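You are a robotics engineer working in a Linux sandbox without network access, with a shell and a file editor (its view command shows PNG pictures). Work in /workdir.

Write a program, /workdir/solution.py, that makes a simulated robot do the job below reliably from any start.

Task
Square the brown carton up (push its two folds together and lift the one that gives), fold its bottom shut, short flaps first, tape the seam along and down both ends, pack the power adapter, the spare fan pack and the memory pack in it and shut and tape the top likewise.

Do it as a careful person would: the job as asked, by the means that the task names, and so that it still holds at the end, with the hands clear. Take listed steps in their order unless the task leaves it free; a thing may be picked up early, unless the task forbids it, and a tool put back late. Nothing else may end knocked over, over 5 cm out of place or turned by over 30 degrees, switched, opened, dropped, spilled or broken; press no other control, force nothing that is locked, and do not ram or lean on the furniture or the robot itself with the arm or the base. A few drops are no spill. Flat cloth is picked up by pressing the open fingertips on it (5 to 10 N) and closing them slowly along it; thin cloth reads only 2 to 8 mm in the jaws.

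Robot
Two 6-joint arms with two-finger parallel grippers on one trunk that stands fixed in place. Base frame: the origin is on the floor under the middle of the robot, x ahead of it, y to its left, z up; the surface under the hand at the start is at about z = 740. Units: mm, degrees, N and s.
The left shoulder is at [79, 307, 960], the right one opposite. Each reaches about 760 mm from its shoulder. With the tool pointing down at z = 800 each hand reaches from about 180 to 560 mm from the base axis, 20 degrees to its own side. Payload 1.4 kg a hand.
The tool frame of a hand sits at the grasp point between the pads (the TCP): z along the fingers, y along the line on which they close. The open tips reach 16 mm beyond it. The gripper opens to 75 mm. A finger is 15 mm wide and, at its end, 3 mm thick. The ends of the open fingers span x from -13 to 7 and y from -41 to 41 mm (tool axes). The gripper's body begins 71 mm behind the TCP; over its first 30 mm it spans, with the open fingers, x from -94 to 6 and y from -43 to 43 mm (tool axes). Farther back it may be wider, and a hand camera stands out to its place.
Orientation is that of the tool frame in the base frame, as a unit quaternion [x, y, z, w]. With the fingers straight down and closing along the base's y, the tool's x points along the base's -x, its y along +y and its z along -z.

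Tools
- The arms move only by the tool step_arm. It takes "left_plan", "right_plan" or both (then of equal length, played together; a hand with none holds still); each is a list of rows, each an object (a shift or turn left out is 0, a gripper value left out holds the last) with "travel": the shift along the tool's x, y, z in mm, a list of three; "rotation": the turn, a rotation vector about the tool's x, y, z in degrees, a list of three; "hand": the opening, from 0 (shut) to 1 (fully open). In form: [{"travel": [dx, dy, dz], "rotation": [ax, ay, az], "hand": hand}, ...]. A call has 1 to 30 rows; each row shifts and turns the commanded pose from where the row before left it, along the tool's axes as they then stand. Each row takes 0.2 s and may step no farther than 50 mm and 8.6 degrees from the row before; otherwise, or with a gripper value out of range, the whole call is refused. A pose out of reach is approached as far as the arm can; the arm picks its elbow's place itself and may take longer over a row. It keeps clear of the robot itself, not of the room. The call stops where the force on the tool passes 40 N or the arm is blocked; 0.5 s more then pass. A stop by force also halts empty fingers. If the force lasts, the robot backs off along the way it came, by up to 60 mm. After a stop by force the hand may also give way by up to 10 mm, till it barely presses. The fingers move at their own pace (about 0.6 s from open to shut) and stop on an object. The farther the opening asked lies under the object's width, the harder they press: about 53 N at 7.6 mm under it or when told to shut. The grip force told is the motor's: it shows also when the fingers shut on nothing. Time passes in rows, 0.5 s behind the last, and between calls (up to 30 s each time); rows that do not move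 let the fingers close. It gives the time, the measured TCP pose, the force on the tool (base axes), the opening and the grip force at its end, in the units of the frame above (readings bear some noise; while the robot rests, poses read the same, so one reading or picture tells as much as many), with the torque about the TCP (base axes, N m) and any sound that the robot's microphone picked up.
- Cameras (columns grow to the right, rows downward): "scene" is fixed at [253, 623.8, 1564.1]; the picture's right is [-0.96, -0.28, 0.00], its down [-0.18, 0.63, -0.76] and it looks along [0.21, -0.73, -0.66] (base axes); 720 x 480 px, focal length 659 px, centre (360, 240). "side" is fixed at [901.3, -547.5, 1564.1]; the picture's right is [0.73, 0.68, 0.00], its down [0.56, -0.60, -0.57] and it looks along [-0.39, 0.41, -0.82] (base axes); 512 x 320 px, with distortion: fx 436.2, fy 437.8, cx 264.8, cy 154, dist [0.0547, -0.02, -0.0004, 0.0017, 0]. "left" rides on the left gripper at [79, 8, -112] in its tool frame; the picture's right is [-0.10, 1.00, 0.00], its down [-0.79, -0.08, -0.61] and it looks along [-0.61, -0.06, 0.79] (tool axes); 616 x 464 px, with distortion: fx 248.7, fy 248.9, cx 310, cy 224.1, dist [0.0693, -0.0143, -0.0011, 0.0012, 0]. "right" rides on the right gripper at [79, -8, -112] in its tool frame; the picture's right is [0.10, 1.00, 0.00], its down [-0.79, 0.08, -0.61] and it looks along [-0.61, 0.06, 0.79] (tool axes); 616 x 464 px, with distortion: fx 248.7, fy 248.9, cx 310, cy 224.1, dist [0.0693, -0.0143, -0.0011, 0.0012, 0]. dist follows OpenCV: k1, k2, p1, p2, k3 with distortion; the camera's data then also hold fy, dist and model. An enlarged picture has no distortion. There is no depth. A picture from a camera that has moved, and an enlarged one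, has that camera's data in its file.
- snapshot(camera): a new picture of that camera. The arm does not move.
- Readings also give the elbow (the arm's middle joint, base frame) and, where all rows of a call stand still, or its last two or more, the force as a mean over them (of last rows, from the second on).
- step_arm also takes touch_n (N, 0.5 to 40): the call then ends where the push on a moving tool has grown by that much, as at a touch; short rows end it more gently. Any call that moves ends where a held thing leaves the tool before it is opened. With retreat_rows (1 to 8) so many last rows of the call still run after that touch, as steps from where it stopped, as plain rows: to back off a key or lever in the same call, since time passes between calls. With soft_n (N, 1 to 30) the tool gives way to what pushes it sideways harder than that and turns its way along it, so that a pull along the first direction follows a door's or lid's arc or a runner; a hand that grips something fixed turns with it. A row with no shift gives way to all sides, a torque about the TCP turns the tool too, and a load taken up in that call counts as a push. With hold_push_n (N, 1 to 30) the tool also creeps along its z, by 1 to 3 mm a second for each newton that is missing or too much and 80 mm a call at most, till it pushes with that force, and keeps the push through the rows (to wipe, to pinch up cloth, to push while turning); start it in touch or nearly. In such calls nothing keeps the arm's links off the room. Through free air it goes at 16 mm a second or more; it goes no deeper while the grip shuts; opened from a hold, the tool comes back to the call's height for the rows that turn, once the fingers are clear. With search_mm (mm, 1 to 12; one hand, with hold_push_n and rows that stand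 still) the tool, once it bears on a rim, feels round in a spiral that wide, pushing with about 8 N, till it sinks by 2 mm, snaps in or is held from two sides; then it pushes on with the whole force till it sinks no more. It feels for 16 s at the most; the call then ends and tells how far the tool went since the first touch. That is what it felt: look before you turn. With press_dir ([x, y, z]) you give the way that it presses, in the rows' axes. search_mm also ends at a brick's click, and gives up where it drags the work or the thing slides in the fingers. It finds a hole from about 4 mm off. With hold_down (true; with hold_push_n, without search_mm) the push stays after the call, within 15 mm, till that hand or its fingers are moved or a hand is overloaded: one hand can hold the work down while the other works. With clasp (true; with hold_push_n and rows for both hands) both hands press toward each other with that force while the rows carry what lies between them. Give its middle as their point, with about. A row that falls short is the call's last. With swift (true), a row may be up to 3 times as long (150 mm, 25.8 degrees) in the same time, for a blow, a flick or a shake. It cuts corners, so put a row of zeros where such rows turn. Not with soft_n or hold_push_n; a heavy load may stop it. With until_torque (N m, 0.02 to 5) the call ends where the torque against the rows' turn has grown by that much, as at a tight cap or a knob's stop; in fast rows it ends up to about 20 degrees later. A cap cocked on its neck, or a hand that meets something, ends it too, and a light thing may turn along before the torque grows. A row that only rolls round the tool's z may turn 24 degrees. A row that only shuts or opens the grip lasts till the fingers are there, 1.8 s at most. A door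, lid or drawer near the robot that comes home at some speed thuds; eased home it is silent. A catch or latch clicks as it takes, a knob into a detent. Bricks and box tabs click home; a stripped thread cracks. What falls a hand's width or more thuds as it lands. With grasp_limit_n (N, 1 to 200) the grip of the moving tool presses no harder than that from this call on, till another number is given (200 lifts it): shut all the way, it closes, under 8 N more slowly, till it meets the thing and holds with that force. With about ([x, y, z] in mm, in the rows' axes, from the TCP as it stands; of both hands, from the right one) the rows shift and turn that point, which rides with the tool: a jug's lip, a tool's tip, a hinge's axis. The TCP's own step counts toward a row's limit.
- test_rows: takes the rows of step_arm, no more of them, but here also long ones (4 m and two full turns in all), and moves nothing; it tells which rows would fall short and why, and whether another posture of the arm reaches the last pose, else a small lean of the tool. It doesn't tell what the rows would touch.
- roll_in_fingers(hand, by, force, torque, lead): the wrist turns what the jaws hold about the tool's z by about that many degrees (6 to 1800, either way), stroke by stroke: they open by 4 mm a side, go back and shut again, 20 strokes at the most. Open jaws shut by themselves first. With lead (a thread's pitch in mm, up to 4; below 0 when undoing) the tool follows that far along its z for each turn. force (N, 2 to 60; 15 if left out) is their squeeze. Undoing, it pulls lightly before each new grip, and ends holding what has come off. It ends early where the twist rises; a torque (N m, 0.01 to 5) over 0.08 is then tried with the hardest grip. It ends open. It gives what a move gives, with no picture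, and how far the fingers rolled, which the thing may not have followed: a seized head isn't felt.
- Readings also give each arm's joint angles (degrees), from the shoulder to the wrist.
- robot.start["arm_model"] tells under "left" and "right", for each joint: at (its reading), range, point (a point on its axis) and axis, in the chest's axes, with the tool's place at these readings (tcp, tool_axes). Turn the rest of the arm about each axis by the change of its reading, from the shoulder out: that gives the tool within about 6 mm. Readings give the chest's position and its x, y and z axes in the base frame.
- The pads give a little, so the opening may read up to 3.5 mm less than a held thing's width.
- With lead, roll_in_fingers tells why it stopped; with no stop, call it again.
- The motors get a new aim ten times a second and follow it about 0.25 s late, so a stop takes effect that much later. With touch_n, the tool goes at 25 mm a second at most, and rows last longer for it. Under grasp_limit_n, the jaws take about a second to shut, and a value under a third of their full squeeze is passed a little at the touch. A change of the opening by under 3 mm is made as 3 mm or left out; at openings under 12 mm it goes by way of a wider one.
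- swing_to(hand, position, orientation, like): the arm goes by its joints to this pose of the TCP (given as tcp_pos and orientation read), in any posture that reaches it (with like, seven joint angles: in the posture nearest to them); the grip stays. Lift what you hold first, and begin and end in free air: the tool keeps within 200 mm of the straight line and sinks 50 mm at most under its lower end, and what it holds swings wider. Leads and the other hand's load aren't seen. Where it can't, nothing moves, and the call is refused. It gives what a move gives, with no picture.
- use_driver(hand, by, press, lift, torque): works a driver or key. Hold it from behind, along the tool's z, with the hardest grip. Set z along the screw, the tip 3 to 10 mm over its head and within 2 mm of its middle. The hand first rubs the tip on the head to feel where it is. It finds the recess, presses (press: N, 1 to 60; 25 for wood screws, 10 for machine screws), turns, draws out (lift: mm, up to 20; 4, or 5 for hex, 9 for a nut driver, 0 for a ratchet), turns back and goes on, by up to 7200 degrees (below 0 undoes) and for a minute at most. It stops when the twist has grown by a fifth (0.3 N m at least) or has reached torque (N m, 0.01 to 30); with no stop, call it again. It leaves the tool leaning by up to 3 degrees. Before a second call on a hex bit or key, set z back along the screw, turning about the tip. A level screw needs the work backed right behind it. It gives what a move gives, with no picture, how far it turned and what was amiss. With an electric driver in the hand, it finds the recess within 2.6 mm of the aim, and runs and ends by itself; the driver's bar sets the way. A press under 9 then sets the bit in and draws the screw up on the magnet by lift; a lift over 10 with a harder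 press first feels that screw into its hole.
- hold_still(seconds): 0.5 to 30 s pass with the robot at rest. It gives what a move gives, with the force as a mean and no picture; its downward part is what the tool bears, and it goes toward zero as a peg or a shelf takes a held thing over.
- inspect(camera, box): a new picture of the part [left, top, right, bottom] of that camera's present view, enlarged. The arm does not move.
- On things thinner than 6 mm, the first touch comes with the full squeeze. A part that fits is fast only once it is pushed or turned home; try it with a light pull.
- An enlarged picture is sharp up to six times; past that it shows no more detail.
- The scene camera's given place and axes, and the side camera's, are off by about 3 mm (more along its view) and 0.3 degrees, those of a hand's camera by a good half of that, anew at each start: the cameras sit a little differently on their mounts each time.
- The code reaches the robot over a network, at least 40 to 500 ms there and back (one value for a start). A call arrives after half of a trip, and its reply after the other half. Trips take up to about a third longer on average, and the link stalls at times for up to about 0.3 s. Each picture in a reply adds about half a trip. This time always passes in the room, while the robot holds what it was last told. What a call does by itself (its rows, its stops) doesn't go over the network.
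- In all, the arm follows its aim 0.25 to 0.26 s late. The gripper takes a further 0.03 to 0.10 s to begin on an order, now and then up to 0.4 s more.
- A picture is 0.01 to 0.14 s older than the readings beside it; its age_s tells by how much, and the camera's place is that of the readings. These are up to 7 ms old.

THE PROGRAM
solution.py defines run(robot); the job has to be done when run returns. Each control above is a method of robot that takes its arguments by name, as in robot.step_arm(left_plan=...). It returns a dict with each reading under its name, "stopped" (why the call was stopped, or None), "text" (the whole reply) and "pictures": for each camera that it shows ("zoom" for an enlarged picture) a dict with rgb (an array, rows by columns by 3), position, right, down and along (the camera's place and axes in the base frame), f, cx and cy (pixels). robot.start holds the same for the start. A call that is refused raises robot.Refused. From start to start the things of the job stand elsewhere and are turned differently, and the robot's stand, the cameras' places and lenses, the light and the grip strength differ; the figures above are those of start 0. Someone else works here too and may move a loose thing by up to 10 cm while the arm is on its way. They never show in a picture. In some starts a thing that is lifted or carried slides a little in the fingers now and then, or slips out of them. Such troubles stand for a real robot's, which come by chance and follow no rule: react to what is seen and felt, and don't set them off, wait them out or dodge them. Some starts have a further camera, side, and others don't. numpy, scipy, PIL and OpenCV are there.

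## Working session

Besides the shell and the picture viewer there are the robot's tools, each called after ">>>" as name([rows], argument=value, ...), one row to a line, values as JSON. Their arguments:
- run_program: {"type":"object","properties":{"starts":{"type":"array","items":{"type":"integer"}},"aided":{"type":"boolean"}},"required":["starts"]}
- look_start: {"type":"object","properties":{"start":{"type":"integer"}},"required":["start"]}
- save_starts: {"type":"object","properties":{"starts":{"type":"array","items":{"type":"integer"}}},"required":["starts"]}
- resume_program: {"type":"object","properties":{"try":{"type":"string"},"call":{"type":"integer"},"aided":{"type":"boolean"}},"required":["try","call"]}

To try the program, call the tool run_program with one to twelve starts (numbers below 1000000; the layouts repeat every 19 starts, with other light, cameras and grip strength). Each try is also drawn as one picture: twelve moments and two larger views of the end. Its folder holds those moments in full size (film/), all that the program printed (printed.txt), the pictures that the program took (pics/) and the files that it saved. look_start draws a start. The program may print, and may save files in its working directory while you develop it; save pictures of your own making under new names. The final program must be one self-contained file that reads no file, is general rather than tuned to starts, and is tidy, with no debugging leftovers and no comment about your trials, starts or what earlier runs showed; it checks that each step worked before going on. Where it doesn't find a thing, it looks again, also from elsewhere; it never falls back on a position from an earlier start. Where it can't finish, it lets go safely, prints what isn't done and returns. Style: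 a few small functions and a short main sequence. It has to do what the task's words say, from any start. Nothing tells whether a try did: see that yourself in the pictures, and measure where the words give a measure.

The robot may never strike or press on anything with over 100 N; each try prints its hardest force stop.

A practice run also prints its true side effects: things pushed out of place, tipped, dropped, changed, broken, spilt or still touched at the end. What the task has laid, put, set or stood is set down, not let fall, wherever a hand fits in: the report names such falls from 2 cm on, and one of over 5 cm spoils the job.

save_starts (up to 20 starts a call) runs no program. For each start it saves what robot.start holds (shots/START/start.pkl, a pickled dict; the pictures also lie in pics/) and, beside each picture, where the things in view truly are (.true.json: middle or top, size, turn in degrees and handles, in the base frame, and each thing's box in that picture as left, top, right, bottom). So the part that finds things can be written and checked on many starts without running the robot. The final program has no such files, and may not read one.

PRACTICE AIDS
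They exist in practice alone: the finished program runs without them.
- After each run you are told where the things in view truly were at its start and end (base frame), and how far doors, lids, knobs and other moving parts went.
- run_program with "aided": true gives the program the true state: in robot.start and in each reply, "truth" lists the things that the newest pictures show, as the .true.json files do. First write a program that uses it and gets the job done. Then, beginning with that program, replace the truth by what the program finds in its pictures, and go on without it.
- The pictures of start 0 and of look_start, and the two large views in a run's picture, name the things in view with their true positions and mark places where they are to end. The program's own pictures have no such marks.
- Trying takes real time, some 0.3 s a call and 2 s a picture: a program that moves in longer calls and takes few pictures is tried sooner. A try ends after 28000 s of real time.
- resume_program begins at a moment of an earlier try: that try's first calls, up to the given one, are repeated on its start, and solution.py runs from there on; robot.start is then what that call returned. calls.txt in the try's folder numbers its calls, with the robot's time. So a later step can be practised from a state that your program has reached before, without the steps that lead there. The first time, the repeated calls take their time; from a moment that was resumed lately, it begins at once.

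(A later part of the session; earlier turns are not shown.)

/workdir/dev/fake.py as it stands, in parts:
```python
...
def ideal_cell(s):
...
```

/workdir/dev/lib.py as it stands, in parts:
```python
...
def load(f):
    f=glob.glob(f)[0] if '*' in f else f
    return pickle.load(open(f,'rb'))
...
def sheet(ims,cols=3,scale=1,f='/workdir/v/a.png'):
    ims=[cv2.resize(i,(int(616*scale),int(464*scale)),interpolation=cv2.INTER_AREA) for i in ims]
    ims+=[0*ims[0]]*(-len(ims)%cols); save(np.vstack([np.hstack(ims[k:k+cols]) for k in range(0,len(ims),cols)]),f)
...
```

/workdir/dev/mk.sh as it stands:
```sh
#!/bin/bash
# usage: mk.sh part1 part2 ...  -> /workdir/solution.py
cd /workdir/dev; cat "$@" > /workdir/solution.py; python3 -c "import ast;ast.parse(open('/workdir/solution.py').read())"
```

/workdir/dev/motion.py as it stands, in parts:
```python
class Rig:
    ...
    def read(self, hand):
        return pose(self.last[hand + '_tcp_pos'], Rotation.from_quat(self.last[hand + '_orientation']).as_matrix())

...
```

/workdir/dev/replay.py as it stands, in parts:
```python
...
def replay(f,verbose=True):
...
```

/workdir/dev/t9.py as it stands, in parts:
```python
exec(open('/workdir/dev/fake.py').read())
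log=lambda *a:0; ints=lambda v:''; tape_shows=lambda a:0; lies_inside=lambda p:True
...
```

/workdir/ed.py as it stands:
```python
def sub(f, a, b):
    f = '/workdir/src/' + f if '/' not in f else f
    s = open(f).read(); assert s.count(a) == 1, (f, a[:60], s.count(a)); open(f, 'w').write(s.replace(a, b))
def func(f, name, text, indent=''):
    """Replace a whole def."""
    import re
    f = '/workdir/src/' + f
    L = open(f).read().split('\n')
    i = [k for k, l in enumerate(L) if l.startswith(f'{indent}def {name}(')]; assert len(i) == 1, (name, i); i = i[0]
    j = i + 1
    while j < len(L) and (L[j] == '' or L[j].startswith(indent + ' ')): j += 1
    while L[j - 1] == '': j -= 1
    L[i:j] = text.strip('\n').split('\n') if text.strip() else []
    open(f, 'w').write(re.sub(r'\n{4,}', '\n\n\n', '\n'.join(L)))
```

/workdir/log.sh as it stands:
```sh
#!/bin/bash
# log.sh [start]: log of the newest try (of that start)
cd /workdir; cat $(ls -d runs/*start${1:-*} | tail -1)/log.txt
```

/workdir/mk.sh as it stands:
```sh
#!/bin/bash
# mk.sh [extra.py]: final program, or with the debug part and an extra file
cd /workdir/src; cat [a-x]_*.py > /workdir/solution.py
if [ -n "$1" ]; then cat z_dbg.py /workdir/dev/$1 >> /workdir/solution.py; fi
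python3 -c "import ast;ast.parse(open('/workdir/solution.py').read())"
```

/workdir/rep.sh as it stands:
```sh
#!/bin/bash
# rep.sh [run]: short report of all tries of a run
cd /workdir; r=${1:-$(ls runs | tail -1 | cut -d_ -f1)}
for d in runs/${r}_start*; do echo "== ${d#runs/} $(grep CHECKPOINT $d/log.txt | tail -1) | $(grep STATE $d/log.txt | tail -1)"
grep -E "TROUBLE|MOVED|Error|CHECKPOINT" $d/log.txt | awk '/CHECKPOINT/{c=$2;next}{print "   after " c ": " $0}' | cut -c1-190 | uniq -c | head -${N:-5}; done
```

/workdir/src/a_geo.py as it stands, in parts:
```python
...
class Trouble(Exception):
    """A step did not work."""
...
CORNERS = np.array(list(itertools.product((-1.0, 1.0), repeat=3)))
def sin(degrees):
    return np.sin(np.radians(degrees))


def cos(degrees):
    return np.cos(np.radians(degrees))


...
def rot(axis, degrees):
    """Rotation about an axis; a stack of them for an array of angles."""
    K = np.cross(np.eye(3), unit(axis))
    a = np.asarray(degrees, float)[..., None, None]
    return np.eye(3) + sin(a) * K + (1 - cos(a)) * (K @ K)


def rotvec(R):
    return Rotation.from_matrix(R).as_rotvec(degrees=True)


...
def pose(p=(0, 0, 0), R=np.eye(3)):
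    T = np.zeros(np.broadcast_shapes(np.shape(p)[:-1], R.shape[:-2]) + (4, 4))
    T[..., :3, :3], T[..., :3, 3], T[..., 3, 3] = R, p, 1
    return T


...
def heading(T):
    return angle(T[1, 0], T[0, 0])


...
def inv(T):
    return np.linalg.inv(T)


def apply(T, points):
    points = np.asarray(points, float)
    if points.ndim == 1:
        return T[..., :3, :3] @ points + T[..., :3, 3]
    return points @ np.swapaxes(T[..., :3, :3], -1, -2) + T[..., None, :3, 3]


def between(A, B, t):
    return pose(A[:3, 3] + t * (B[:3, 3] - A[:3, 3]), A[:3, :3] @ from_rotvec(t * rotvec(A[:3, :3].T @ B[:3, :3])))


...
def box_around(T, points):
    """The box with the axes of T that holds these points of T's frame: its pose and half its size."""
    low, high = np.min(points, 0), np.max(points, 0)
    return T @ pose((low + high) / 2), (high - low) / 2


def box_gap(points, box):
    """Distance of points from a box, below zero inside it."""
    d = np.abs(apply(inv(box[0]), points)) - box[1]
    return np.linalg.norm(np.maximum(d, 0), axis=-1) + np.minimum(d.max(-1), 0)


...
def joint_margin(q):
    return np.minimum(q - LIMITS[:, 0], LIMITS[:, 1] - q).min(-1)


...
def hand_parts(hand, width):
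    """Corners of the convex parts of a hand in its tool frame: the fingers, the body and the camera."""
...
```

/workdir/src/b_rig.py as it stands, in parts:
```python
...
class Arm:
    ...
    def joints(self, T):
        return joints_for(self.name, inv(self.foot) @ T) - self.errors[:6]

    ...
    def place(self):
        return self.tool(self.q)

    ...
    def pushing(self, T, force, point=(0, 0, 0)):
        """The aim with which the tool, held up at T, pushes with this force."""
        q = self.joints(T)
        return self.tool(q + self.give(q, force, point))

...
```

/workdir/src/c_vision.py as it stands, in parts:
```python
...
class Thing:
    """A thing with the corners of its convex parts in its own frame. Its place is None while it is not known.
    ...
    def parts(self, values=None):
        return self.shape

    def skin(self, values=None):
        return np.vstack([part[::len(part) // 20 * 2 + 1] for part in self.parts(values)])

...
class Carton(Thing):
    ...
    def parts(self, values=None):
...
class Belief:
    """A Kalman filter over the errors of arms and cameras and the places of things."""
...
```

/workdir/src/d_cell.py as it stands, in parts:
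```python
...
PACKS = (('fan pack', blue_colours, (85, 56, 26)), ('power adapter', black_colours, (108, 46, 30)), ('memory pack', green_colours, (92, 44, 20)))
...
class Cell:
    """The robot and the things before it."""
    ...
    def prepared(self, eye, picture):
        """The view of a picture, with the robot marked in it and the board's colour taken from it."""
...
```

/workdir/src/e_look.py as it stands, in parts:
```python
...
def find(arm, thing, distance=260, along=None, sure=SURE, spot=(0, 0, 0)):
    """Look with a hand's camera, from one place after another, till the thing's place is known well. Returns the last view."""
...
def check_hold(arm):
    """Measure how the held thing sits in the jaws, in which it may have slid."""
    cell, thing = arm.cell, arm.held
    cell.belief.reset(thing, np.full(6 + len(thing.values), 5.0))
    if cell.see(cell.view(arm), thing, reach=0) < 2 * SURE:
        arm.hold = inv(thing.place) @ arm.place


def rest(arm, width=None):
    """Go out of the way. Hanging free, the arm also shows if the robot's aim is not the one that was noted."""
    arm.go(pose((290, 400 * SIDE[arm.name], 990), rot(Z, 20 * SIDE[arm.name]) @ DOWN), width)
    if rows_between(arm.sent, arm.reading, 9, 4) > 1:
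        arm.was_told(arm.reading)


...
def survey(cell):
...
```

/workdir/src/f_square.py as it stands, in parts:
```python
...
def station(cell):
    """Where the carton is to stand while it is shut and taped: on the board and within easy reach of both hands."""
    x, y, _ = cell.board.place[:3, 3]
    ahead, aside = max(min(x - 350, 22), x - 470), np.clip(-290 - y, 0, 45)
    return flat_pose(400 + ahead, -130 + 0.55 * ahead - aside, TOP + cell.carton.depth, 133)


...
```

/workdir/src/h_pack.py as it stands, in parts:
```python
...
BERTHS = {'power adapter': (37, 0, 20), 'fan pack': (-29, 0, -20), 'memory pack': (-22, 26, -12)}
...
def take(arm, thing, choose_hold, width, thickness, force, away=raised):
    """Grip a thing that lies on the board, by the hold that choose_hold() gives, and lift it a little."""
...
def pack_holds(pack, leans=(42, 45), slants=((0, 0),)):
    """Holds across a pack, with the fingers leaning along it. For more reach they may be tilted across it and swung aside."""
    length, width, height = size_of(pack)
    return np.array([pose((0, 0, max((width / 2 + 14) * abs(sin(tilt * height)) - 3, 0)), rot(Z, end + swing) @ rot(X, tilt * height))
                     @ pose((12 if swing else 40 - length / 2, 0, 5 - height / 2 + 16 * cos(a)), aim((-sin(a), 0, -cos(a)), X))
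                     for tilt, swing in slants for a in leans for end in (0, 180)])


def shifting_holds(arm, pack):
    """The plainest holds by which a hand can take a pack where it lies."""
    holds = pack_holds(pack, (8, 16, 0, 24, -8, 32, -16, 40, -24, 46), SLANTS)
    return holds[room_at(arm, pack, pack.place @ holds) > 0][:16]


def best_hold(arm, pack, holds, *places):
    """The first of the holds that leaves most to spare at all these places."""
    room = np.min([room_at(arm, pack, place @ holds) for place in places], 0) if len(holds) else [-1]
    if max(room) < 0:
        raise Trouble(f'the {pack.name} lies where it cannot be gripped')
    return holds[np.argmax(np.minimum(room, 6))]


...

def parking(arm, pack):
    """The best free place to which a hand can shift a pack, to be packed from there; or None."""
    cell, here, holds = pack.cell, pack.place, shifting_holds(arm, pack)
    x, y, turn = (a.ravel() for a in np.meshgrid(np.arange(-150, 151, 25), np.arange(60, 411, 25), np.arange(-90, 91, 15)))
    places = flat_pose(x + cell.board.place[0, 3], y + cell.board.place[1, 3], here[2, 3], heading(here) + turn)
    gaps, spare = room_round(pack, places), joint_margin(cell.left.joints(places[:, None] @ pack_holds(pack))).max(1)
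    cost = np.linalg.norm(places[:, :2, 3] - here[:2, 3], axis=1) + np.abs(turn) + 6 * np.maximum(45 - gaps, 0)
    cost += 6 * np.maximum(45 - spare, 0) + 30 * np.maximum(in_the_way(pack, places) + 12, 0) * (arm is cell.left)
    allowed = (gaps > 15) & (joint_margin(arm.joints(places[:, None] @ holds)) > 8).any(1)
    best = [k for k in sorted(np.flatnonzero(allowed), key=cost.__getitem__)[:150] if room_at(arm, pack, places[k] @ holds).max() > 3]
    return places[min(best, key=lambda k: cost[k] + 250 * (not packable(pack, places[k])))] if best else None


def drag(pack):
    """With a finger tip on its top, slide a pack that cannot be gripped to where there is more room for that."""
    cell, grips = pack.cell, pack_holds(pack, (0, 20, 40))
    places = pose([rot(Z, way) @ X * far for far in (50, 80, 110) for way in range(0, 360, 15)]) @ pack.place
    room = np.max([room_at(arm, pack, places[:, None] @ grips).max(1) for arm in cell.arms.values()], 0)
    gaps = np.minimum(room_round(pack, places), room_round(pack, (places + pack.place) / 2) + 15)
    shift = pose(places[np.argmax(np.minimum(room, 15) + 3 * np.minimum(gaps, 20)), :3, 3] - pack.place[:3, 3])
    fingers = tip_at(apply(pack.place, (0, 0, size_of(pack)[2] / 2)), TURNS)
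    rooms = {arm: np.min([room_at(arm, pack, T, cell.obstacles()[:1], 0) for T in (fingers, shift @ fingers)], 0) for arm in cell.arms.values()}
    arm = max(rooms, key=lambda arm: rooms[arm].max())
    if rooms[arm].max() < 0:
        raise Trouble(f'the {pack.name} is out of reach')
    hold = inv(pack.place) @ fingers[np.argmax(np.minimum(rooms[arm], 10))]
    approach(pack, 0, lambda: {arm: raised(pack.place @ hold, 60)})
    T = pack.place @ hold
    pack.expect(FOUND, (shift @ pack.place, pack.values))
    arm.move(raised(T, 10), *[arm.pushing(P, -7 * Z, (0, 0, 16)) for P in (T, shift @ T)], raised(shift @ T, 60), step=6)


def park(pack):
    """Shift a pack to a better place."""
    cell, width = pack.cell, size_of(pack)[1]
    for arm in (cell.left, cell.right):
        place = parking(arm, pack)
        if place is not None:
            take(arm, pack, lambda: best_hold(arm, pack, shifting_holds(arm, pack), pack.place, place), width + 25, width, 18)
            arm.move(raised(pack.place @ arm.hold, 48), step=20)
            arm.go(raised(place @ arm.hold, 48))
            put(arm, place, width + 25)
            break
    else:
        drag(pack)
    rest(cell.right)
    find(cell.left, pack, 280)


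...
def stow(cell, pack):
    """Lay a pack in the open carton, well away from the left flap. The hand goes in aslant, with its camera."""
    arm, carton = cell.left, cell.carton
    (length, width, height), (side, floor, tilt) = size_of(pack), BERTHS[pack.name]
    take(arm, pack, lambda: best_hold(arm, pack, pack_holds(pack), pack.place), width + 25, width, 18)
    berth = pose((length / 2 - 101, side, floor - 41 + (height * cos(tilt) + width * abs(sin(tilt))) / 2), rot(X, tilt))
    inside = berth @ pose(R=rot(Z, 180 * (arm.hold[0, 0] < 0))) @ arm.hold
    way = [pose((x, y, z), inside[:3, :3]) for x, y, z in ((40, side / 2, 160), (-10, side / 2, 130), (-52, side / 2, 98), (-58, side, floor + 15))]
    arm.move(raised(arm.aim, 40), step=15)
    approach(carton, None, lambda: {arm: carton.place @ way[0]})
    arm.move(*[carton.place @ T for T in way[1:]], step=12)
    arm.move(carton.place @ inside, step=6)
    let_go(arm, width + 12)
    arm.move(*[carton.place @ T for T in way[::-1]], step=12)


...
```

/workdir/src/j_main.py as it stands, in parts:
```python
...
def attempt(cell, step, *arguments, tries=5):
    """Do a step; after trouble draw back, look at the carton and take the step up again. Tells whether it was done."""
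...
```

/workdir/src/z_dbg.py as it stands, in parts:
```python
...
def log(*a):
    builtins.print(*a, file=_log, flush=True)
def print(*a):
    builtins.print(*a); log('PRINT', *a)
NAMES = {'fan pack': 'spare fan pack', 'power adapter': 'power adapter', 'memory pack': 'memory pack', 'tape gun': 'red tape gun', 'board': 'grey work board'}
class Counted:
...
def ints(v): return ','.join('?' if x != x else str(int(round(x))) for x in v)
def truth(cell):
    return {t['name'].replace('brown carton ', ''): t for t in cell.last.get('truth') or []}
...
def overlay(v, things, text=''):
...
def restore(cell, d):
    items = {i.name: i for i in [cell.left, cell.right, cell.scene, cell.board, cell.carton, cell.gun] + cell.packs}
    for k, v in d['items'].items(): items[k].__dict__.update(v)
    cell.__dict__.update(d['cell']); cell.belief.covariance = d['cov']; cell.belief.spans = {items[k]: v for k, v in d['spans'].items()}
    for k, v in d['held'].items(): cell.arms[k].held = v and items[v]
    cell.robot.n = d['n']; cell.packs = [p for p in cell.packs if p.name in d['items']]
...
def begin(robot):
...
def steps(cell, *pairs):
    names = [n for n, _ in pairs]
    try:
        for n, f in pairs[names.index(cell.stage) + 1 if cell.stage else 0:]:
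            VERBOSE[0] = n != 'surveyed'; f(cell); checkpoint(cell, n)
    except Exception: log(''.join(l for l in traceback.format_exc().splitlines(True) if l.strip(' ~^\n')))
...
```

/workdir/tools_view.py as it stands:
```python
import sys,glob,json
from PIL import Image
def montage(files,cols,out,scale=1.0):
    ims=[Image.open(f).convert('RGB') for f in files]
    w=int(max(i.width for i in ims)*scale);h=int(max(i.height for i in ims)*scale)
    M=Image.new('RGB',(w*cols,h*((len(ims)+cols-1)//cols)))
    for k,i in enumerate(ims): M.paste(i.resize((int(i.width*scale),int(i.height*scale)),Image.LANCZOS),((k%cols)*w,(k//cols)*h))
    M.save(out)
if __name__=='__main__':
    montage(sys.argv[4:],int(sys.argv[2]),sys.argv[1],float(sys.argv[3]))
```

```bash
cd /workdir && ./rep.sh
```

```text
== 086_start13 CHECKPOINT end 544 t 1164.8 | STATE err 1,-1,0,0 T 0,93,90,90,90 E -1,90,90,86,90
      1    after shut: TROUBLE the tape gun slipped out of the right hand < lose_hold take_gun tape
      1    after turned: MOVED power adapter 435,-177,810 -> 438,-184,770 in stay call 359 360
      1    after pack1: MOVED spare fan pack 490,-145,799 -> 493,-145,768 in stay call 380 381
== 086_start40 CHECKPOINT end 479 t 1134.8 | STATE err -1,-1,0,0 T 0,92,90,90,90 E 0,90,90,86,90
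== 086_start41 CHECKPOINT end 512 t 1077.8 | STATE err -3,1,-1,0 T 0,95,90,90,90 E 0,90,90,86,90
== 086_start45 CHECKPOINT end 511 t 1135.5 | STATE err -3,-3,0,0 T 0,91,90,90,90 E 0,90,90,86,90
      1    after turned: MOVED power adapter 506,168,763 -> 491,116,763 in go call 278 280
      1    after turned: TROUBLE the power adapter lies where it cannot be gripped < best_hold approach take stow pack_in
== 086_start47 CHECKPOINT surveyed 31 t 65.4 | STATE err 1,1,2,0 T 88,0,0,0,0 E 88,1,0,0,0
      1    after surveyed: TROUBLE a move was stopped: stopped in row 30 (left hand): the arm was blocked (hand on something outside); the comman < drag park make_room
      1    after surveyed: TROUBLE the power adapter lies where it cannot be gripped < best_hold approach take park make_room
      1    after surveyed: TROUBLE a move was stopped: stopped in row 30 (left hand): the arm was blocked (hand on something outside); the comman < drag park make_room
      1    after surveyed: TROUBLE the power adapter lies where it cannot be gripped < best_hold approach take park make_room
      1    after surveyed: TROUBLE a move was stopped: stopped in row 30 (left hand): the arm was blocked (hand on something outside); the comman < drag park make_room
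== 086_start8 CHECKPOINT end 520 t 1240.7 | STATE err -1,-3,0,0 T 0,?,90,90,? E -1,90,90,86,90
      1    after shut: TROUBLE the tape gun slipped out of the right hand < lose_hold go put_back tape doing
      1    after pack2: TROUBLE the memory pack slipped out of the left hand < lose_hold go approach stow pack_in
```

```bash
cd /workdir && grep -E -B7 -A3 "^MOVED" runs/086_start13/log.txt | cut -c1-120 | head -26; echo; grep -A32 "CHECKPOINT surveyed" runs/086_start47/log.txt | cut -c1-130 | tail -24
```

```text
[352] l 38,-239,-40 F-2,0,-4 w46 | 426,-112,795 y133 t0 0,1,0,1,-1
[353] l 40,-238,-2 F3,1,-2 w46 | 426,-112,795 y133 t0 0,1,0,1,-1
see112 scene carton 0.87/98 d3.3 err 1,0,-1,0 T 0,1,0,1,-1 E 0,1,1,1,-1
see113 left carton NO
[357] l -74,38,28 F-4,-1,3 w46 | 433,-124,796 y133 t0 0,92,-4,1,-1
[358] l -72,37,13 F2,-1,8 w46 | 433,-124,795 y133 t0 0,121,-4,1,-1
[359] l -70,38,4 F-1,0,6 w46 | 433,-123,796 y134 t0 0,137,-4,1,-1
MOVED power adapter 435,-177,810 -> 438,-184,770 in stay call 359 360
[360] l -74,38,8 F0,-1,6 w58 | 433,-123,795 y134 t0 0,132,-4,1,-1
[361] l 32,20,145 F-3,0,0 w58 | 427,-116,795 y134 t0 0,74,-4,1,-1
see114 left carton 0.96/164 d2.6 err 6,-4,0,0 T 0,74,-4,1,-1 E 0,2,1,1,-1
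--
[372] l 215,-106,-28 F-1,-1,-2 w55 | 427,-116,795 y134 t0 0,74,-4,1,-1
[373] l 217,-106,9 F0,0,-1 w55 | 427,-116,795 y134 t0 0,74,-4,1,-1
see118 scene carton 0.74/84 d3.0 err 1,0,0,0 T 0,74,-4,1,-1 E 0,2,1,1,-1
see119 left carton 0.98/53 d2.3 err 1,0,0,0 T 0,74,-4,1,-1 E 0,2,1,1,-1
[378] l -74,-31,19 F0,0,2 w55 | 427,-116,795 y134 t0 0,87,-4,1,-1
[379] l -81,-32,5 F-2,1,4 w55 | 427,-115,795 y134 t0 0,118,-4,1,-1
[380] l -79,-32,-4 F0,0,4 w55 | 427,-115,795 y134 t0 0,128,-4,1,-1
MOVED spare fan pack 490,-145,799 -> 493,-145,768 in stay call 380 381
[381] l -83,-31,5 F-1,0,2 w68 | 427,-115,795 y134 t0 0,115,-4,1,-1
[382] l 26,-18,146 F-2,0,0 w68 | 427,-115,795 y134 t0 0,74,-4,1,-1
see120 left carton 0.83/142 d2.3 err 9,-10,0,-1 T 0,74,-4,1,-1 E 0,3,2,1,0

[42] l 382,-6,13 F0,0,0 w55 | 526,-258,753 y90 t0 88,0,0,0,0
[43] l 383,-2,15 F0,0,0 w55 | 526,-258,753 y90 t0 88,0,0,0,0
[44] l 384,-1,16 F1,0,1 w75 | 526,-258,753 y90 t0 88,0,0,0,0
[45] l 384,-56,18 F0,1,0 w75 | 526,-258,753 y90 t0 88,0,0,0,0
see31 left fan pack 1.00/88 d1.0 err 0,1,0 0.4
see32 scene power adapter 0.98/42 d3.6 err 1,3,0 -0.8
see33 left power adapter 0.81/92 d1.4 err 2,4,-1 -0.6
      [53] stopped in row 30 (left hand): the arm was blocked (hand on something outside); the commanded pose is now the measured 
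TROUBLE a move was stopped: stopped in row 30 (left hand): the arm was blocked (hand on something outside); the comman < drag park
[53] l 249,-32,-152 F0,0,1 | 526,-258,753 y90 t0 88,0,0,0,0
PRINT Trouble: a move was stopped: stopped in row 30 (left hand): the arm was blocked (hand on something outside); the commanded p
[54] l 256,-98,-132 F1,1,2 | 526,-258,753 y90 t0 88,0,0,0,0
[55] r -144,-305,235 F1,2,1 w75 | 526,-258,753 y90 t0 88,0,0,0,0
see34 left carton 0.99/159 d1.7 err 1,0,2,0 T 88,0,0,0,0 E 88,1,0,0,0
see35 scene power adapter 0.98/48 d3.7 err 3,3,-1 -1.4
see36 left power adapter NO
TROUBLE the power adapter lies where it cannot be gripped < best_hold approach take park make_room
PRINT Trouble: the power adapter lies where it cannot be gripped.
[63] l 287,-138,-43 F-1,0,-3 w71 | 526,-258,753 y90 t0 88,0,0,0,0
[64] r -144,-310,237 F0,0,-1 w75 | 526,-258,753 y90 t0 88,0,0,0,0
see37 left carton 0.99/168 d1.9 err 1,1,2,0 T 88,0,0,0,0 E 88,1,0,0,0
see38 scene power adapter 1.00/39 d3.6 err 3,4,-1 -1.1
see39 left power adapter 0.81/71 d1.8 err 4,4,-1 0.4
      [72] stopped in row 30 (left hand): the arm was blocked (hand on something outside); the commanded pose is now the measured 
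```

```bash
cd /workdir && python3 tools_view.py v/a.png 4 0.7 runs/086_start13/s112.jpg runs/086_start13/s113.jpg runs/086_start13/s119.jpg runs/086_start13/s120.jpg runs/086_start47/s032.jpg runs/086_start47/s033.jpg runs/086_start47/s035.jpg runs/086_start47/s036.jpg; sed -n '50,55p' runs/086_start47/calls.txt | cut -c1-200; cat dev/replay.py
```

```text
50 107.0 s step_arm
51 107.3 s snapshot
52 107.8 s snapshot
53 115.2 s step_arm
54 117.5 s step_arm
55 119.9 s step_arm
"""replay.py RUN n1 n2 ...: redo logged looks offline"""
import sys,os
exec(open('/workdir/dev/lib.py').read())
os.chdir('/tmp'); _ov=overlay
src=open('/workdir/src/z_dbg.py').read(); exec(src[:src.index('_see, _update')]); print=builtins.print
def replay(f,verbose=True):
    d=load(f); st=d['state']; c=Cell(Counted(type('R',(),dict(start=st['cell']['last'],Refused=None)))); restore(c,st)
    t={i.name:i for i in [c.board,c.carton,c.gun]+c.packs}[d['thing']]; eye=c.scene if d['eye']=='scene' else c.arms[d['eye']]
    v=c.prepared(eye,d['picture']); fits=[]; F=Belief.fit
    def fit(self,view,thing,place,values):
        r=F(self,view,thing,place,values); fits.append((r,(place,values))); return r
    Belief.fit=fit; r=c.see(v,t,*d['args'],**d['options']); Belief.fit=F
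    if verbose: print(f[-8:-4],t.name,[(round(a.share,2),a.count) for a,_ in fits],round(r,1),against_truth(t))
    if r>1e9 and fits:
        a,p=max(fits,key=lambda p:p[0].share*p[0].count); t.place,t.values=p; t.correct(a.change)
    return c,v,t,r
if __name__=='__main__':
    ims=[]
    for n in sys.argv[2:]:
        c,v,t,r=replay(glob.glob(f'/workdir/runs/{sys.argv[1]}*/s{int(n):03d}.pkl')[0])
        ims+=[overlay(v,[t],n),np.uint8(255*t.colours(v)[0]*(0.5+0.5*v.free))[...,None].repeat(3,2)]
    sheet(ims,4 if len(ims)>2 else 2,0.75 if len(ims)>2 else 1.2)
```

View /workdir/v/a.png

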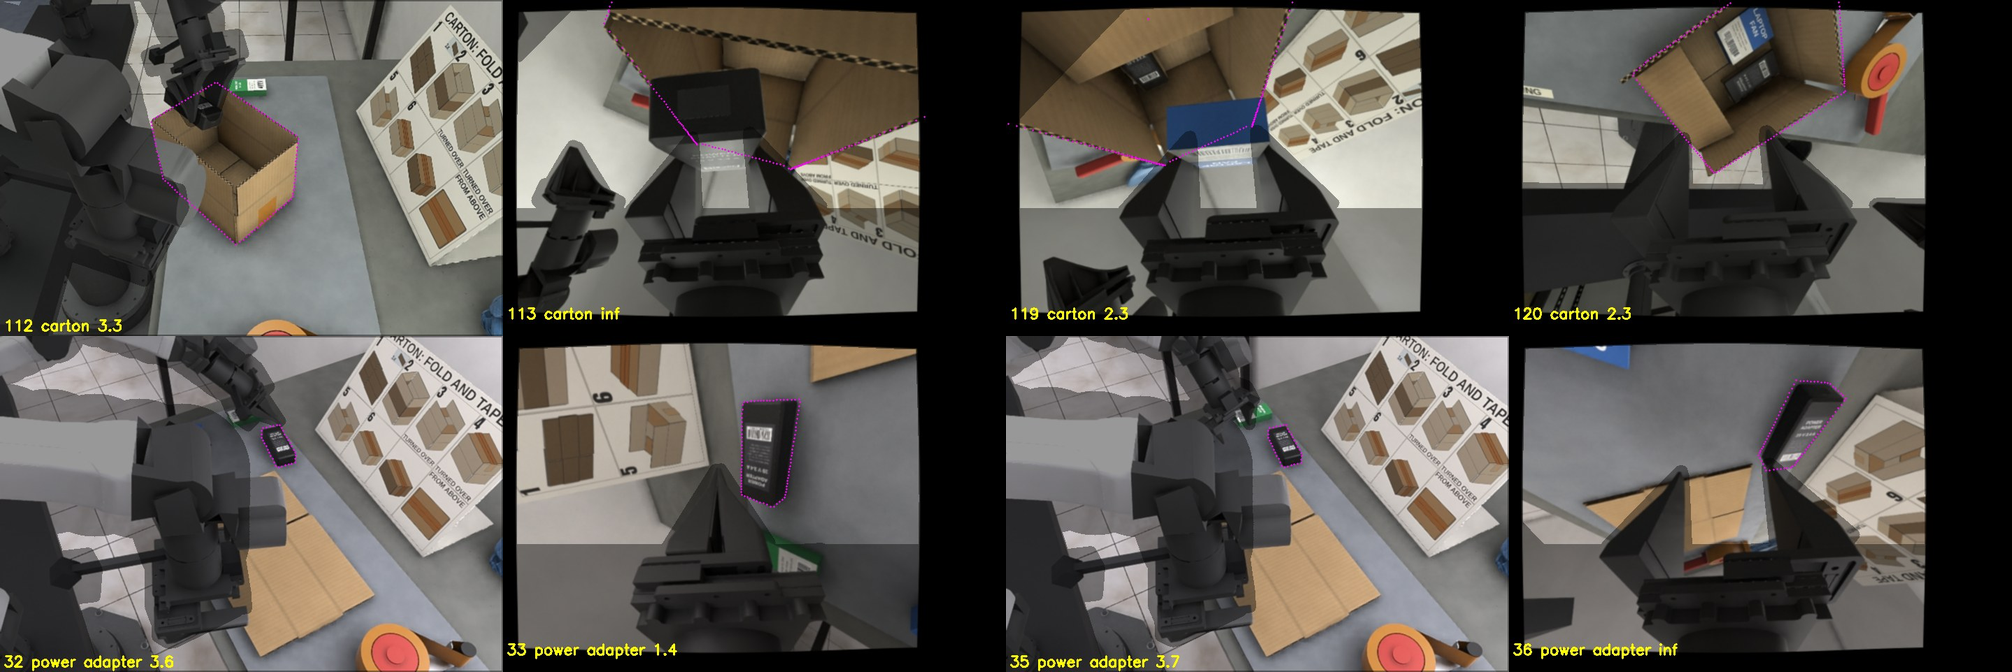

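```bash
cd /workdir && cat > dev/t29.py <<'EOF'
"""t29.py RUN...: how the held packs sit, from the left camera's looks while it carries one"""
exec(open('/workdir/dev/replay.py').read().split("if __name__")[0])
ims=[]
for run in sys.argv[1:]:
  for f in sorted(glob.glob(f'/workdir/runs/{run}/s*.pkl')):
    d=load(f); st=d['state']
    if d['eye']!='left' or st['held']['left'] in (None,'carton'): continue
    c=Cell(Counted(type('R',(),dict(start=st['cell']['last'],Refused=None)))); restore(c,st); arm=c.left; t=arm.held
    v=c.prepared(arm,d['picture']); im=overlay(v,[t],''); h=arm.hold; tr=truth(c).get(NAMES[t.name]); P=arm.place@inv(h)
    c.view=lambda e:v; _u=Belief.update; fits=[]
    def update(s,view,thing,fit): fits.append(fit); _u(s,view,thing,fit)
    Belief.update=update; check_hold(arm); Belief.update=_u; D=h@inv(arm.hold)
    print(run,f[-7:-4],t.name[:3],'truth:',tr and (ints(P[:3,:3].T@(tr['centre']-P[:3,3])),tr.get('tilt'),round(np.degrees(np.arccos(P[2,2])))),'seen:',[(round(x.share,2),x.count) for x in fits],ints(D[:3,3]),ints(rotvec(D[:3,:3])))
    ims.append(overlay(v,[t],run[-2:]+' '+f[-7:-4])[:330,100:540])
sheet(ims,6,0.5)
EOF
python3 dev/t29.py 086_start13 086_start8 086_start40 086_start41 2>&1 | sed 's/np.float64//g' | cut -c1-150
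```

```text
086_start13 113 pow truth: ('6,1,0', 19, 20) seen: [] 0,0,0 0,0,0
086_start13 119 fan truth: ('1,1,1', 20, 20) seen: [((1.0), 31)] 0,1,0 0,0,1
086_start13 125 mem truth: ('0,-1,1', 12, 12) seen: [] 0,0,0 0,0,0
086_start8 101 pow truth: ('4,-1,-2', 19, 19) seen: [] 0,0,0 0,0,0
086_start8 107 fan truth: ('5,-2,-3', 20, 20) seen: [((0.74), 26)] 0,0,-3 0,-2,0
086_start8 117 mem truth: ('2,-1,-1', 11, 12) seen: [] 0,0,0 0,0,0
086_start40 100 pow truth: ('0,2,-5', 19, 20) seen: [] 0,0,0 0,0,0
086_start40 106 fan truth: ('-2,-2,-8', 20, 20) seen: [] 0,0,0 0,0,0
086_start40 107 fan truth: ('-4,1,-8', 82, 83) seen: [] 0,0,0 0,0,0
086_start40 113 mem truth: ('3,-1,-7', 13, 12) seen: [] 0,0,0 0,0,0
086_start41 104 pow truth: ('-7,0,0', 19, 20) seen: [] 0,0,0 0,0,0
086_start41 110 fan truth: ('-1,0,0', 21, 20) seen: [((0.97), 34)] 0,0,0 1,0,0
086_start41 116 mem truth: ('1,1,1', 13, 13) seen: [] 0,0,0 0,0,0
```

View /workdir/v/a.png

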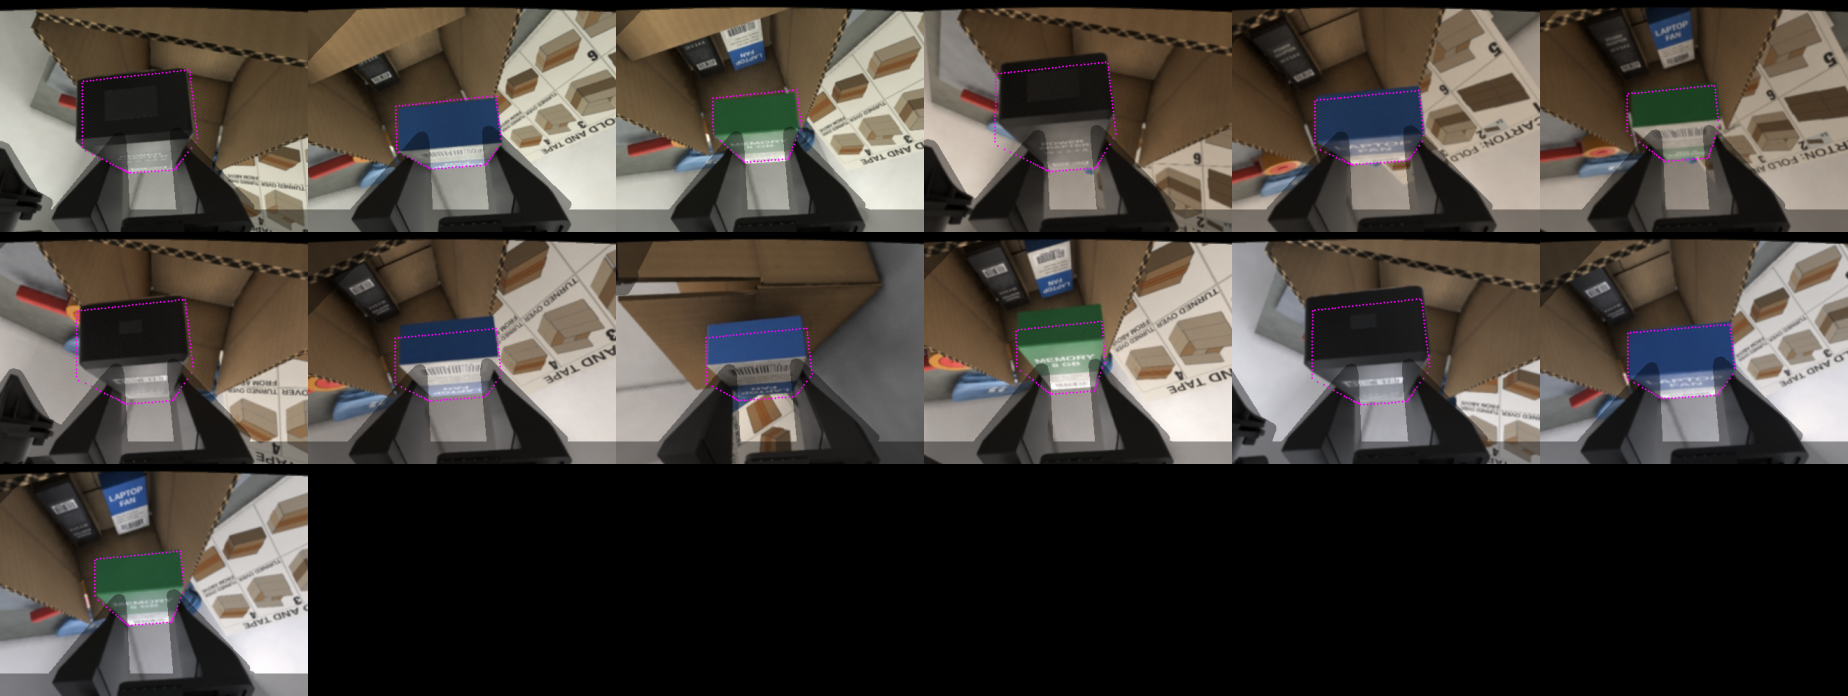

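```bash
cd /workdir && cat > dev/t30.py <<'EOF'
exec(open('/workdir/dev/lib.py').read())
for name,_,size in PACKS:
  p=Thing(None,name,None,[CORNERS*size/2],None); (length,width,height),(side,floor,tilt)=size,BERTHS[name]
  for hold in pack_holds(p)[::2]:
    berth = pose((length / 2 - 101, side, floor - 41 + (height * cos(tilt) + width * abs(sin(tilt))) / 2), rot(X, tilt))
    inside = berth @ pose(R=rot(Z, 180 * (hold[0, 0] < 0))) @ hold
    way = [pose((x, y, z), inside[:3, :3]) for x, y, z in ((40, side / 2, 160), (-10, side / 2, 130), (-52, side / 2, 98), (-58, side, floor + 15))]+[inside]
    print(name, 'tcp',inside[:3,3].round())
    for T in way[1:]:
        hp=hand_parts('left',width+12); cam=apply(T,hp[3]); body=apply(T,hp[2]); pk=apply(T@inv(hold),p.skin())
        f=lambda P:f'x{P[:,0].min():.0f}..{P[:,0].max():.0f} y{P[:,1].min():.0f}..{P[:,1].max():.0f} z{P[:,2].min():.0f}..{P[:,2].max():.0f}'
        print('   cam',f(cam),'| body',f(body),'| pack',f(pk))
    break
EOF
python3 dev/t30.py; for r in 086_start8 086_start40 086_start41 086_start45 081_start44 081_start48 081_start49 081_start54; do awk '/CHECKPOINT turned/{f=1} /CHECKPOINT packed/{f=0} f && /^\[[0-9]*\] l -[5-9][0-9],-?[0-9]*,-?[0-9]* /' runs/$r/log.txt | head -3 | cut -c7-80 | tr '\n' '#' | sed 's/ y13[0-9] t0//g; s/,79[56]//g'; echo; done
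```

```text
fan pack tcp [-61. -28. -16.]
   cam x100..148 y-36..13 z133..190 | body x-36..62 y-44..78 z156..276 | pack x-50..35 y-47..15 z105..148
   cam x58..106 y-36..13 z101..158 | body x-78..20 y-44..78 z124..244 | pack x-92..-7 y-47..15 z73..116
   cam x52..100 y-50..-2 z18..75 | body x-84..14 y-59..63 z41..161 | pack x-98..-13 y-61..0 z-10..33
   cam x49..97 y-49..-1 z-13..44 | body x-87..11 y-57..65 z10..131 | pack x-101..-16 y-60..2 z-41..3
power adapter tcp [-61.  36. -17.]
   cam x100..148 y-24..25 z127..184 | body x-36..62 y-74..48 z156..276 | pack x-50..58 y-8..46 z106..150
   cam x58..106 y-24..25 z95..152 | body x-78..20 y-74..48 z124..244 | pack x-92..16 y-8..46 z74..118
   cam x52..100 y-5..43 z12..69 | body x-84..14 y-55..67 z41..161 | pack x-98..10 y11..64 z-9..35
   cam x49..97 y-6..43 z-20..37 | body x-87..11 y-56..66 z9..129 | pack x-101..7 y10..64 z-41..3
memory pack tcp [-61. -21.   6.]
   cam x100..148 y-34..9 z134..188 | body x-36..62 y-49..65 z164..275 | pack x-50..42 y-36..11 z109..138
   cam x58..106 y-34..9 z102..156 | body x-78..20 y-49..65 z132..243 | pack x-92..0 y-36..11 z77..106
   cam x52..100 y-45..-2 z45..99 | body x-84..14 y-60..54 z75..186 | pack x-98..-6 y-47..0 z20..49
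   cam x49..97 y-44..-0 z10..64 | body x-87..11 y-58..55 z40..151 | pack x-101..-9 y-46..2 z-15..14
l -68,39,2 F1,0,-1 w46 | 419,-155 0,?,0,1,-1#l -73,39,-25 F4,0,0 w46 | 419,-155 0,?,0,1,-1#l -73,40,-25 F-3,-1,2 w46 | 419,-155 0,?,0,1,-1#
l -67,35,6 F1,0,-3 w46 | 413,-126 0,?,0,1,-1#l -72,35,-21 F0,0,0 w46 | 413,-126 0,?,0,1,-1#l -73,36,-21 F0,-1,0 w46 | 413,-126 0,?,0,1,-1#
l -68,37,3 F2,0,-1 w46 | 431,-105 0,?,0,1,-1#l -71,36,-28 F1,1,-1 w46 | 431,-105 0,?,0,1,-1#l -72,37,-29 F5,0,1 w46 | 431,-105 0,?,0,1,-1#
l -72,38,2 F-1,0,-1 w46 | 428,-112 0,?,0,1,-1#l -76,39,-25 F2,0,0 w46 | 428,-112 0,?,0,1,-1#l -76,38,-25 F-3,-1,1 w46 | 428,-112 0,?,0,1,-1#
l -68,37,8 F1,-1,-3 w46 | 422,-154 -1,?,0,1,-1#l -74,37,-18 F-1,0,-1 w46 | 422,-154 -1,?,0,1,-1#l -75,37,-19 F-1,0,1 w46 | 422,-154 -1,?,0,1,-1#
l -69,37,2 F1,1,-1 w46 | 420,-114 1,?,0,1,-1#l -73,37,-27 F0,0,-1 w46 | 420,-114 1,?,0,1,-1#l -74,37,-27 F-1,-1,0 w46 | 420,-114 1,?,0,1,-1#
l -65,37,8 F3,0,-2 w46 | 424,-113 -1,?,0,1,-1#l -69,37,-19 F0,0,-1 w46 | 424,-113 -1,?,0,1,-1#l -69,37,-21 F0,0,0 w46 | 424,-113 -1,?,0,1,-1#
l -65,41,1 F2,0,-1 w46 | 483,-81 0,?,0,1,-1#l -70,41,-27 F1,-1,-1 w46 | 483,-81 0,?,0,1,-1#l -70,41,-27 F-1,0,0 w46 | 483,-81 0,?,0,1,-1#
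```

```bash
cd /workdir && cat > dev/t30.py <<'EOF'
exec(open('/workdir/dev/fake.py').read())
cells=[]
for s in (0,2,6,9,14,16):
    c=ideal_cell(s); survey(c); c.carton.values=np.r_[0,np.zeros(4),np.full(4,90.)]; c.carton.place=station(c); cells.append(c)
def dense(P): return np.vstack([np.linspace(a,b,7) for a,b in itertools.combinations(P,2)])
walls=[box_around(np.eye(4),p) for p in cells[0].carton.parts()]
for W in (((40,160),(-10,130),(-52,98)),((40,160),(-10,145),(-58,115)),((40,165),(-15,145),(-59,112)),((40,165),(-25,140),(-59,108)),((40,170),(-25,150),(-59,120))):
  o=[]
  for name,_,size in PACKS:
    p=Thing(None,name,None,[CORNERS*size/2],None); (length,width,height),(side,floor,tilt)=size,BERTHS[name]; R=[]
    for hold in pack_holds(p)[::2]:
      berth = pose((length / 2 - 101, side, floor - 41 + (height * cos(tilt) + width * abs(sin(tilt))) / 2), rot(X, tilt))
      inside = berth @ pose(R=rot(Z, 180 * (hold[0, 0] < 0))) @ hold
      way = [pose((x, side/2, z), inside[:3, :3]) for x, z in W]+[pose((-58, side, floor + 15),inside[:3,:3]),inside]
      T=np.array([between(A,B,t) for A,B in zip(way,way[1:]) for t in np.linspace(0,1,12)])
      hp=hand_parts('left',width+12); g=lambda P,k:min(box_gap(apply(T,dense(P)),walls[j]).min() for j in k)
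      m=min(joint_margin(c.left.joints(c.carton.place@T)).min() for c in cells)
      R.append([m,g(hp[3],(0,1)),g(hp[2],(0,1,3,4,6,7,9,10)),g(apply(inv(hold),p.skin()),(0,1,3,4,6,7,9,10))])
    o.append(f'{name[:3]} {np.round(R).astype(int).tolist()}'.replace(', ',','))
  print(W,*o)
EOF
python3 dev/t30.py
```

```text
((40, 160), (-10, 130), (-52, 98)) fan [[9,4,10,9],[21,0,11,9]] pow [[19,0,8,9],[28,-1,7,9]] mem [[10,5,15,9],[22,0,15,9]]
((40, 160), (-10, 145), (-58, 115)) fan [[-13,10,10,9],[12,9,11,9]] pow [[7,10,8,9],[20,8,7,9]] mem [[-13,10,15,9],[12,9,15,9]]
((40, 165), (-15, 145), (-59, 112)) fan [[-13,10,10,9],[11,9,11,9]] pow [[7,10,8,9],[20,9,7,9]] mem [[-13,10,15,9],[12,9,15,9]]
((40, 165), (-25, 140), (-59, 108)) fan [[-12,10,10,9],[13,9,11,9]] pow [[9,10,8,9],[21,9,7,9]] mem [[-12,10,15,9],[13,9,15,9]]
((40, 170), (-25, 150), (-59, 120)) fan [[-15,10,10,9],[9,9,11,9]] pow [[4,10,8,9],[18,9,7,9]] mem [[-14,10,15,9],[9,9,15,9]]
```

```bash
cd /workdir && python3 - <<'EOF'
exec(open('/workdir/ed.py').read())
sub('h_pack.py',"""    inside = berth @ pose(R=rot(Z, 180 * (arm.hold[0, 0] < 0))) @ arm.hold
    way = [pose((x, y, z), inside[:3, :3]) for x, y, z in ((40, side / 2, 160), (-10, side / 2, 130), (-52, side / 2, 98), (-58, side, floor + 15))]
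""","""    inside = berth @ pack_holds(pack, [45])[0]
    way = [pose((x, y, z), inside[:3, :3]) for x, y, z in ((40, side / 2, 165), (-25, side / 2, 142), (-59, side / 2, 110), (-59, side, floor + 15))]
""")
sub('h_pack.py',"""    if max(room) < 0:
        raise Trouble(f'the {pack.name} lies where""","""    if max(room) < -3:
        raise Trouble(f'the {pack.name} lies where""")
sub('h_pack.py',"""        place = parking(arm, pack)
        if place is not None:
            take(arm, pack, lambda: best_hold(arm, pack, shifting_holds(arm, pack), pack.place, place), width + 25, width, 18)""",
"""        holds = shifting_holds(arm, pack)
        place = parking(arm, pack, holds)
        if place is not None:
            take(arm, pack, lambda: best_hold(arm, pack, holds, pack.place, place), width + 25, width, 18)""")
sub('h_pack.py',"""def parking(arm, pack):
    \"\"\"The best free place to which a hand can shift a pack, to be packed from there; or None.\"\"\"
    cell, here, holds = pack.cell, pack.place, shifting_holds(arm, pack)""","""def parking(arm, pack, holds):
    \"\"\"The best free place to which a hand can shift a pack by one of these holds, to be packed from there; or None.\"\"\"
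    cell, here = pack.cell, pack.place""")
sub('h_pack.py',"arm.pushing(P, -7 * Z, (0, 0, 16))","arm.pushing(P, -3.5 * Z, (0, 0, 16))")
EOF
cat > dev/x4.py <<'EOF'
def doing(cell, step, *a, **k):
    if not attempt(cell, step, *a, **k): raise RuntimeError('gave up')
def drags(cell):
    p = cell.packs[1]; rest(cell.right); find(cell.left, p, 280)
    for k in range(2):
        a = p.place[:3, 3].copy(); drag(p); b = p.place[:3, 3].copy(); find(cell.left, p, 280); log('DRAG', ints(a), ints(b), ints(p.place[:3, 3]), heading(p.place))
def run(robot):
    steps(begin(robot), ('surveyed', 0), ('dragged', drags), ('room', lambda c: doing(c, make_room)))
EOF
./mk.sh x4.py
```

```text
(no output)
```

>>> resume_program(try="086_start47", call=31, aided=true)

```text
start 47: the program ran to its end; ended at 246 s after 77 calls; force stops 0; side effects: none; picture: runs/087_start47/film.png
truly, at the start (base frame, mm): brown carton middle [526.0, -183.0, 750.0], turned -90.0 degrees; power adapter middle [690.0, -16.0, 763.0], turned -9.0 degrees; brown carton inside top [486.0, -183.0, 826.0], turned -90.0 degrees; spare fan pack middle [429.0, -16.0, 761.0], turned -115.0 degrees; memory pack middle [677.0, 125.0, 758.0], turned -95.0 degrees; brown carton front bottom flap middle [442.0, -183.0, 750.0], turned to 0.0 degrees (shut 90.0, open 0.0); brown carton left bottom flap middle [446.0, -148.0, 756.0], turned to 0.0 degrees (shut 90.0, open 0.0); brown carton back bottom flap middle [443.0, -333.0, 759.0], turned to 0.0 degrees (shut 90.0, open 0.0); brown carton right bottom flap middle [447.0, -368.0, 752.0], turned to -0.0 degrees (shut 90.0, open 0.0); brown carton left wall middle [526.0, -148.0, 756.0], turned to 2.0 degrees (shut 90.0, open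 0.0); brown carton back wall middle [526.0, -333.0, 759.0], turned to 178.0 degrees (shut 90.0, open 0.0); grey work board middle [556.0, -258.0, 744.0], turned -90.0 degrees; brown carton right wall middle [526.0, -368.0, 752.0], turned to 2.0 degrees (shut 90.0, open 0.0); brown carton front top flap middle [610.0, -183.0, 750.0], turned to 0.0 degrees (shut 90.0, open 0.0); brown carton left top flap middle [606.0, -148.0, 756.0], turned to 0.0 degrees (shut 90.0, open 0.0); brown carton back top flap middle [610.0, -333.0, 759.0], turned to 0.0 degrees (shut 90.0, open 0.0)
truly, at the end (base frame, mm): brown carton middle [526.0, -183.0, 750.0], turned -90.0 degrees; power adapter middle [689.0, -15.0, 763.0], turned -9.0 degrees; brown carton inside top [486.0, -183.0, 826.0], turned -90.0 degrees; spare fan pack middle [504.0, 127.0, 761.0], turned -116.0 degrees; memory pack middle [656.0, 148.0, 758.0], turned -100.0 degrees; brown carton left wall middle [526.0, -148.0, 756.0], turned to 2.0 degrees (shut 90.0, open 0.0); brown carton left top flap middle [606.0, -148.0, 756.0], turned to 0.0 degrees (shut 90.0, open 0.0); brown carton back bottom flap middle [443.0, -333.0, 759.0], turned to 0.0 degrees (shut 90.0, open 0.0); brown carton right bottom flap middle [447.0, -368.0, 752.0], turned to -0.0 degrees (shut 90.0, open 0.0); brown carton left bottom flap middle [446.0, -148.0, 756.0], turned to 0.0 degrees (shut 90.0, open 0.0); brown carton front top flap middle [610.0, -183.0, 750.0], turned to 0.0 degrees (shut 90.0, open 0.0); brown carton front bottom flap middle [442.0, -183.0, 750.0], turned to 0.0 degrees (shut 90.0, open 0.0); brown carton right wall middle [526.0, -368.0, 752.0], turned to 2.0 degrees (shut 90.0, open 0.0); brown carton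 back wall middle [526.0, -333.0, 759.0], turned to 178.0 degrees (shut 90.0, open 0.0); grey work board middle [556.0, -258.0, 744.0], turned -90.0 degrees; red tape gun middle [553.0, -567.0, 777.0], turned 6.0 degrees
truly, parts that move: brown carton front bottom flap turns from 90 (shut) to 0 (open) degrees: 0 at the start, 0 to 0 on the way, 0 at the end; brown carton left bottom flap turns from 90 (shut) to 0 (open) degrees: 0 at the start, 0 to 0 on the way, 0 at the end; brown carton back bottom flap turns from 90 (shut) to 0 (open) degrees: 0 at the start, 0 to 0 on the way, 0 at the end; brown carton right bottom flap turns from 90 (shut) to 0 (open) degrees: -0 at the start, -0 to -0 on the way, -0 at the end; brown carton left wall turns from 90 (shut) to 0 (open) degrees: 2 at the start, 2 to 2 on the way, 2 at the end; brown carton back wall turns from 90 (shut) to 0 (open) degrees: 178 at the start, 178 to 178 on the way, 178 at the end; brown carton right wall turns from 90 (shut) to 0 (open) degrees: 2 at the start, 2 to 2 on the way, 2 at the end; brown carton front top flap turns from 90 (shut) to 0 (open) degrees: 0 at the start, 0 to 0 on the way, 0 at the end
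```

```bash
cd /workdir && ./log.sh | grep -v "^see" | cut -c1-100 | head -30
```

```text
RESUMED /workdir/runs/086_start47/cp_surveyed.pkl
[40] l 277,-79,-58 F-1,1,-1 | 526,-258,753 y90 t0 88,0,0,0,0
DRAG 691,-16,762 586,17,762 694,-14,762 81.0050059275219
[47] l 276,-76,-59 F-1,2,-2 | 526,-258,753 y90 t0 88,0,0,0,0
DRAG 694,-14,762 585,15,762 694,-14,762 80.98872529369324
CHECKPOINT dragged 49 t 115.4
[53] l 242,-42,90 F-2,0,-2 w74 | 526,-258,753 y90 t0 88,0,0,0,0
[54] l 240,-3,91 F0,0,-1 w74 | 526,-258,753 y90 t0 88,0,0,0,0
[55] l 242,1,93 F1,-1,0 w55 | 526,-258,753 y90 t0 88,0,0,0,0
[56] l 242,-11,93 F2,1,3 w55 | 526,-258,753 y90 t0 88,0,0,0,0
[57] l 243,-42,93 F2,1,3 w55 | 526,-258,753 y90 t0 88,0,0,0,0
[59] l 384,-21,11 F1,0,0 w55 | 526,-258,753 y90 t0 88,0,0,0,0
[60] l 384,-4,11 F1,1,1 w55 | 526,-258,753 y90 t0 88,0,0,0,0
[61] l 385,0,13 F0,0,0 w55 | 526,-258,753 y90 t0 88,0,0,0,0
[62] l 385,1,13 F0,1,2 w75 | 526,-258,753 y90 t0 88,0,0,0,0
[63] l 384,-54,14 F0,0,2 w75 | 526,-258,753 y90 t0 88,0,0,0,0
[72] l 277,-76,-59 F-1,2,-2 | 526,-258,753 y90 t0 88,0,0,0,0
[79] l 384,-41,-153 F-1,0,-1 w69 | 526,-258,753 y90 t0 88,0,0,0,0
[80] l 383,-2,-152 F2,0,4 w69 | 526,-258,753 y90 t0 88,0,0,0,0
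[81] l 383,-1,-153 F1,-1,0 w44 | 526,-258,753 y90 t0 88,0,0,0,0
[82] l 383,-12,-153 F0,0,1 w44 | 526,-258,753 y90 t0 88,0,0,0,0
[83] l 385,-46,-155 F-2,2,-4 w44 | 526,-258,753 y90 t0 88,0,0,0,0
[85] l 409,-25,-136 F0,0,0 w44 | 526,-258,753 y90 t0 88,0,0,0,0
[86] l 409,-6,-136 F1,-1,3 w44 | 526,-258,753 y90 t0 88,0,0,0,0
[87] l 410,-1,-133 F0,-2,3 w44 | 526,-258,753 y90 t0 88,0,0,0,0
[88] l 410,0,-132 F0,-1,-1 w69 | 526,-258,753 y90 t0 88,0,0,0,0
[89] l 411,-51,-129 F1,1,2 w69 | 526,-258,753 y90 t0 88,0,0,0,0
[97] l 277,-74,-57 F-1,1,-1 | 526,-258,753 y90 t0 88,0,0,0,0
[105] l 277,-74,-58 F1,1,0 | 526,-258,753 y90 t0 88,0,0,0,0
CHECKPOINT room 108 t 245.0
```

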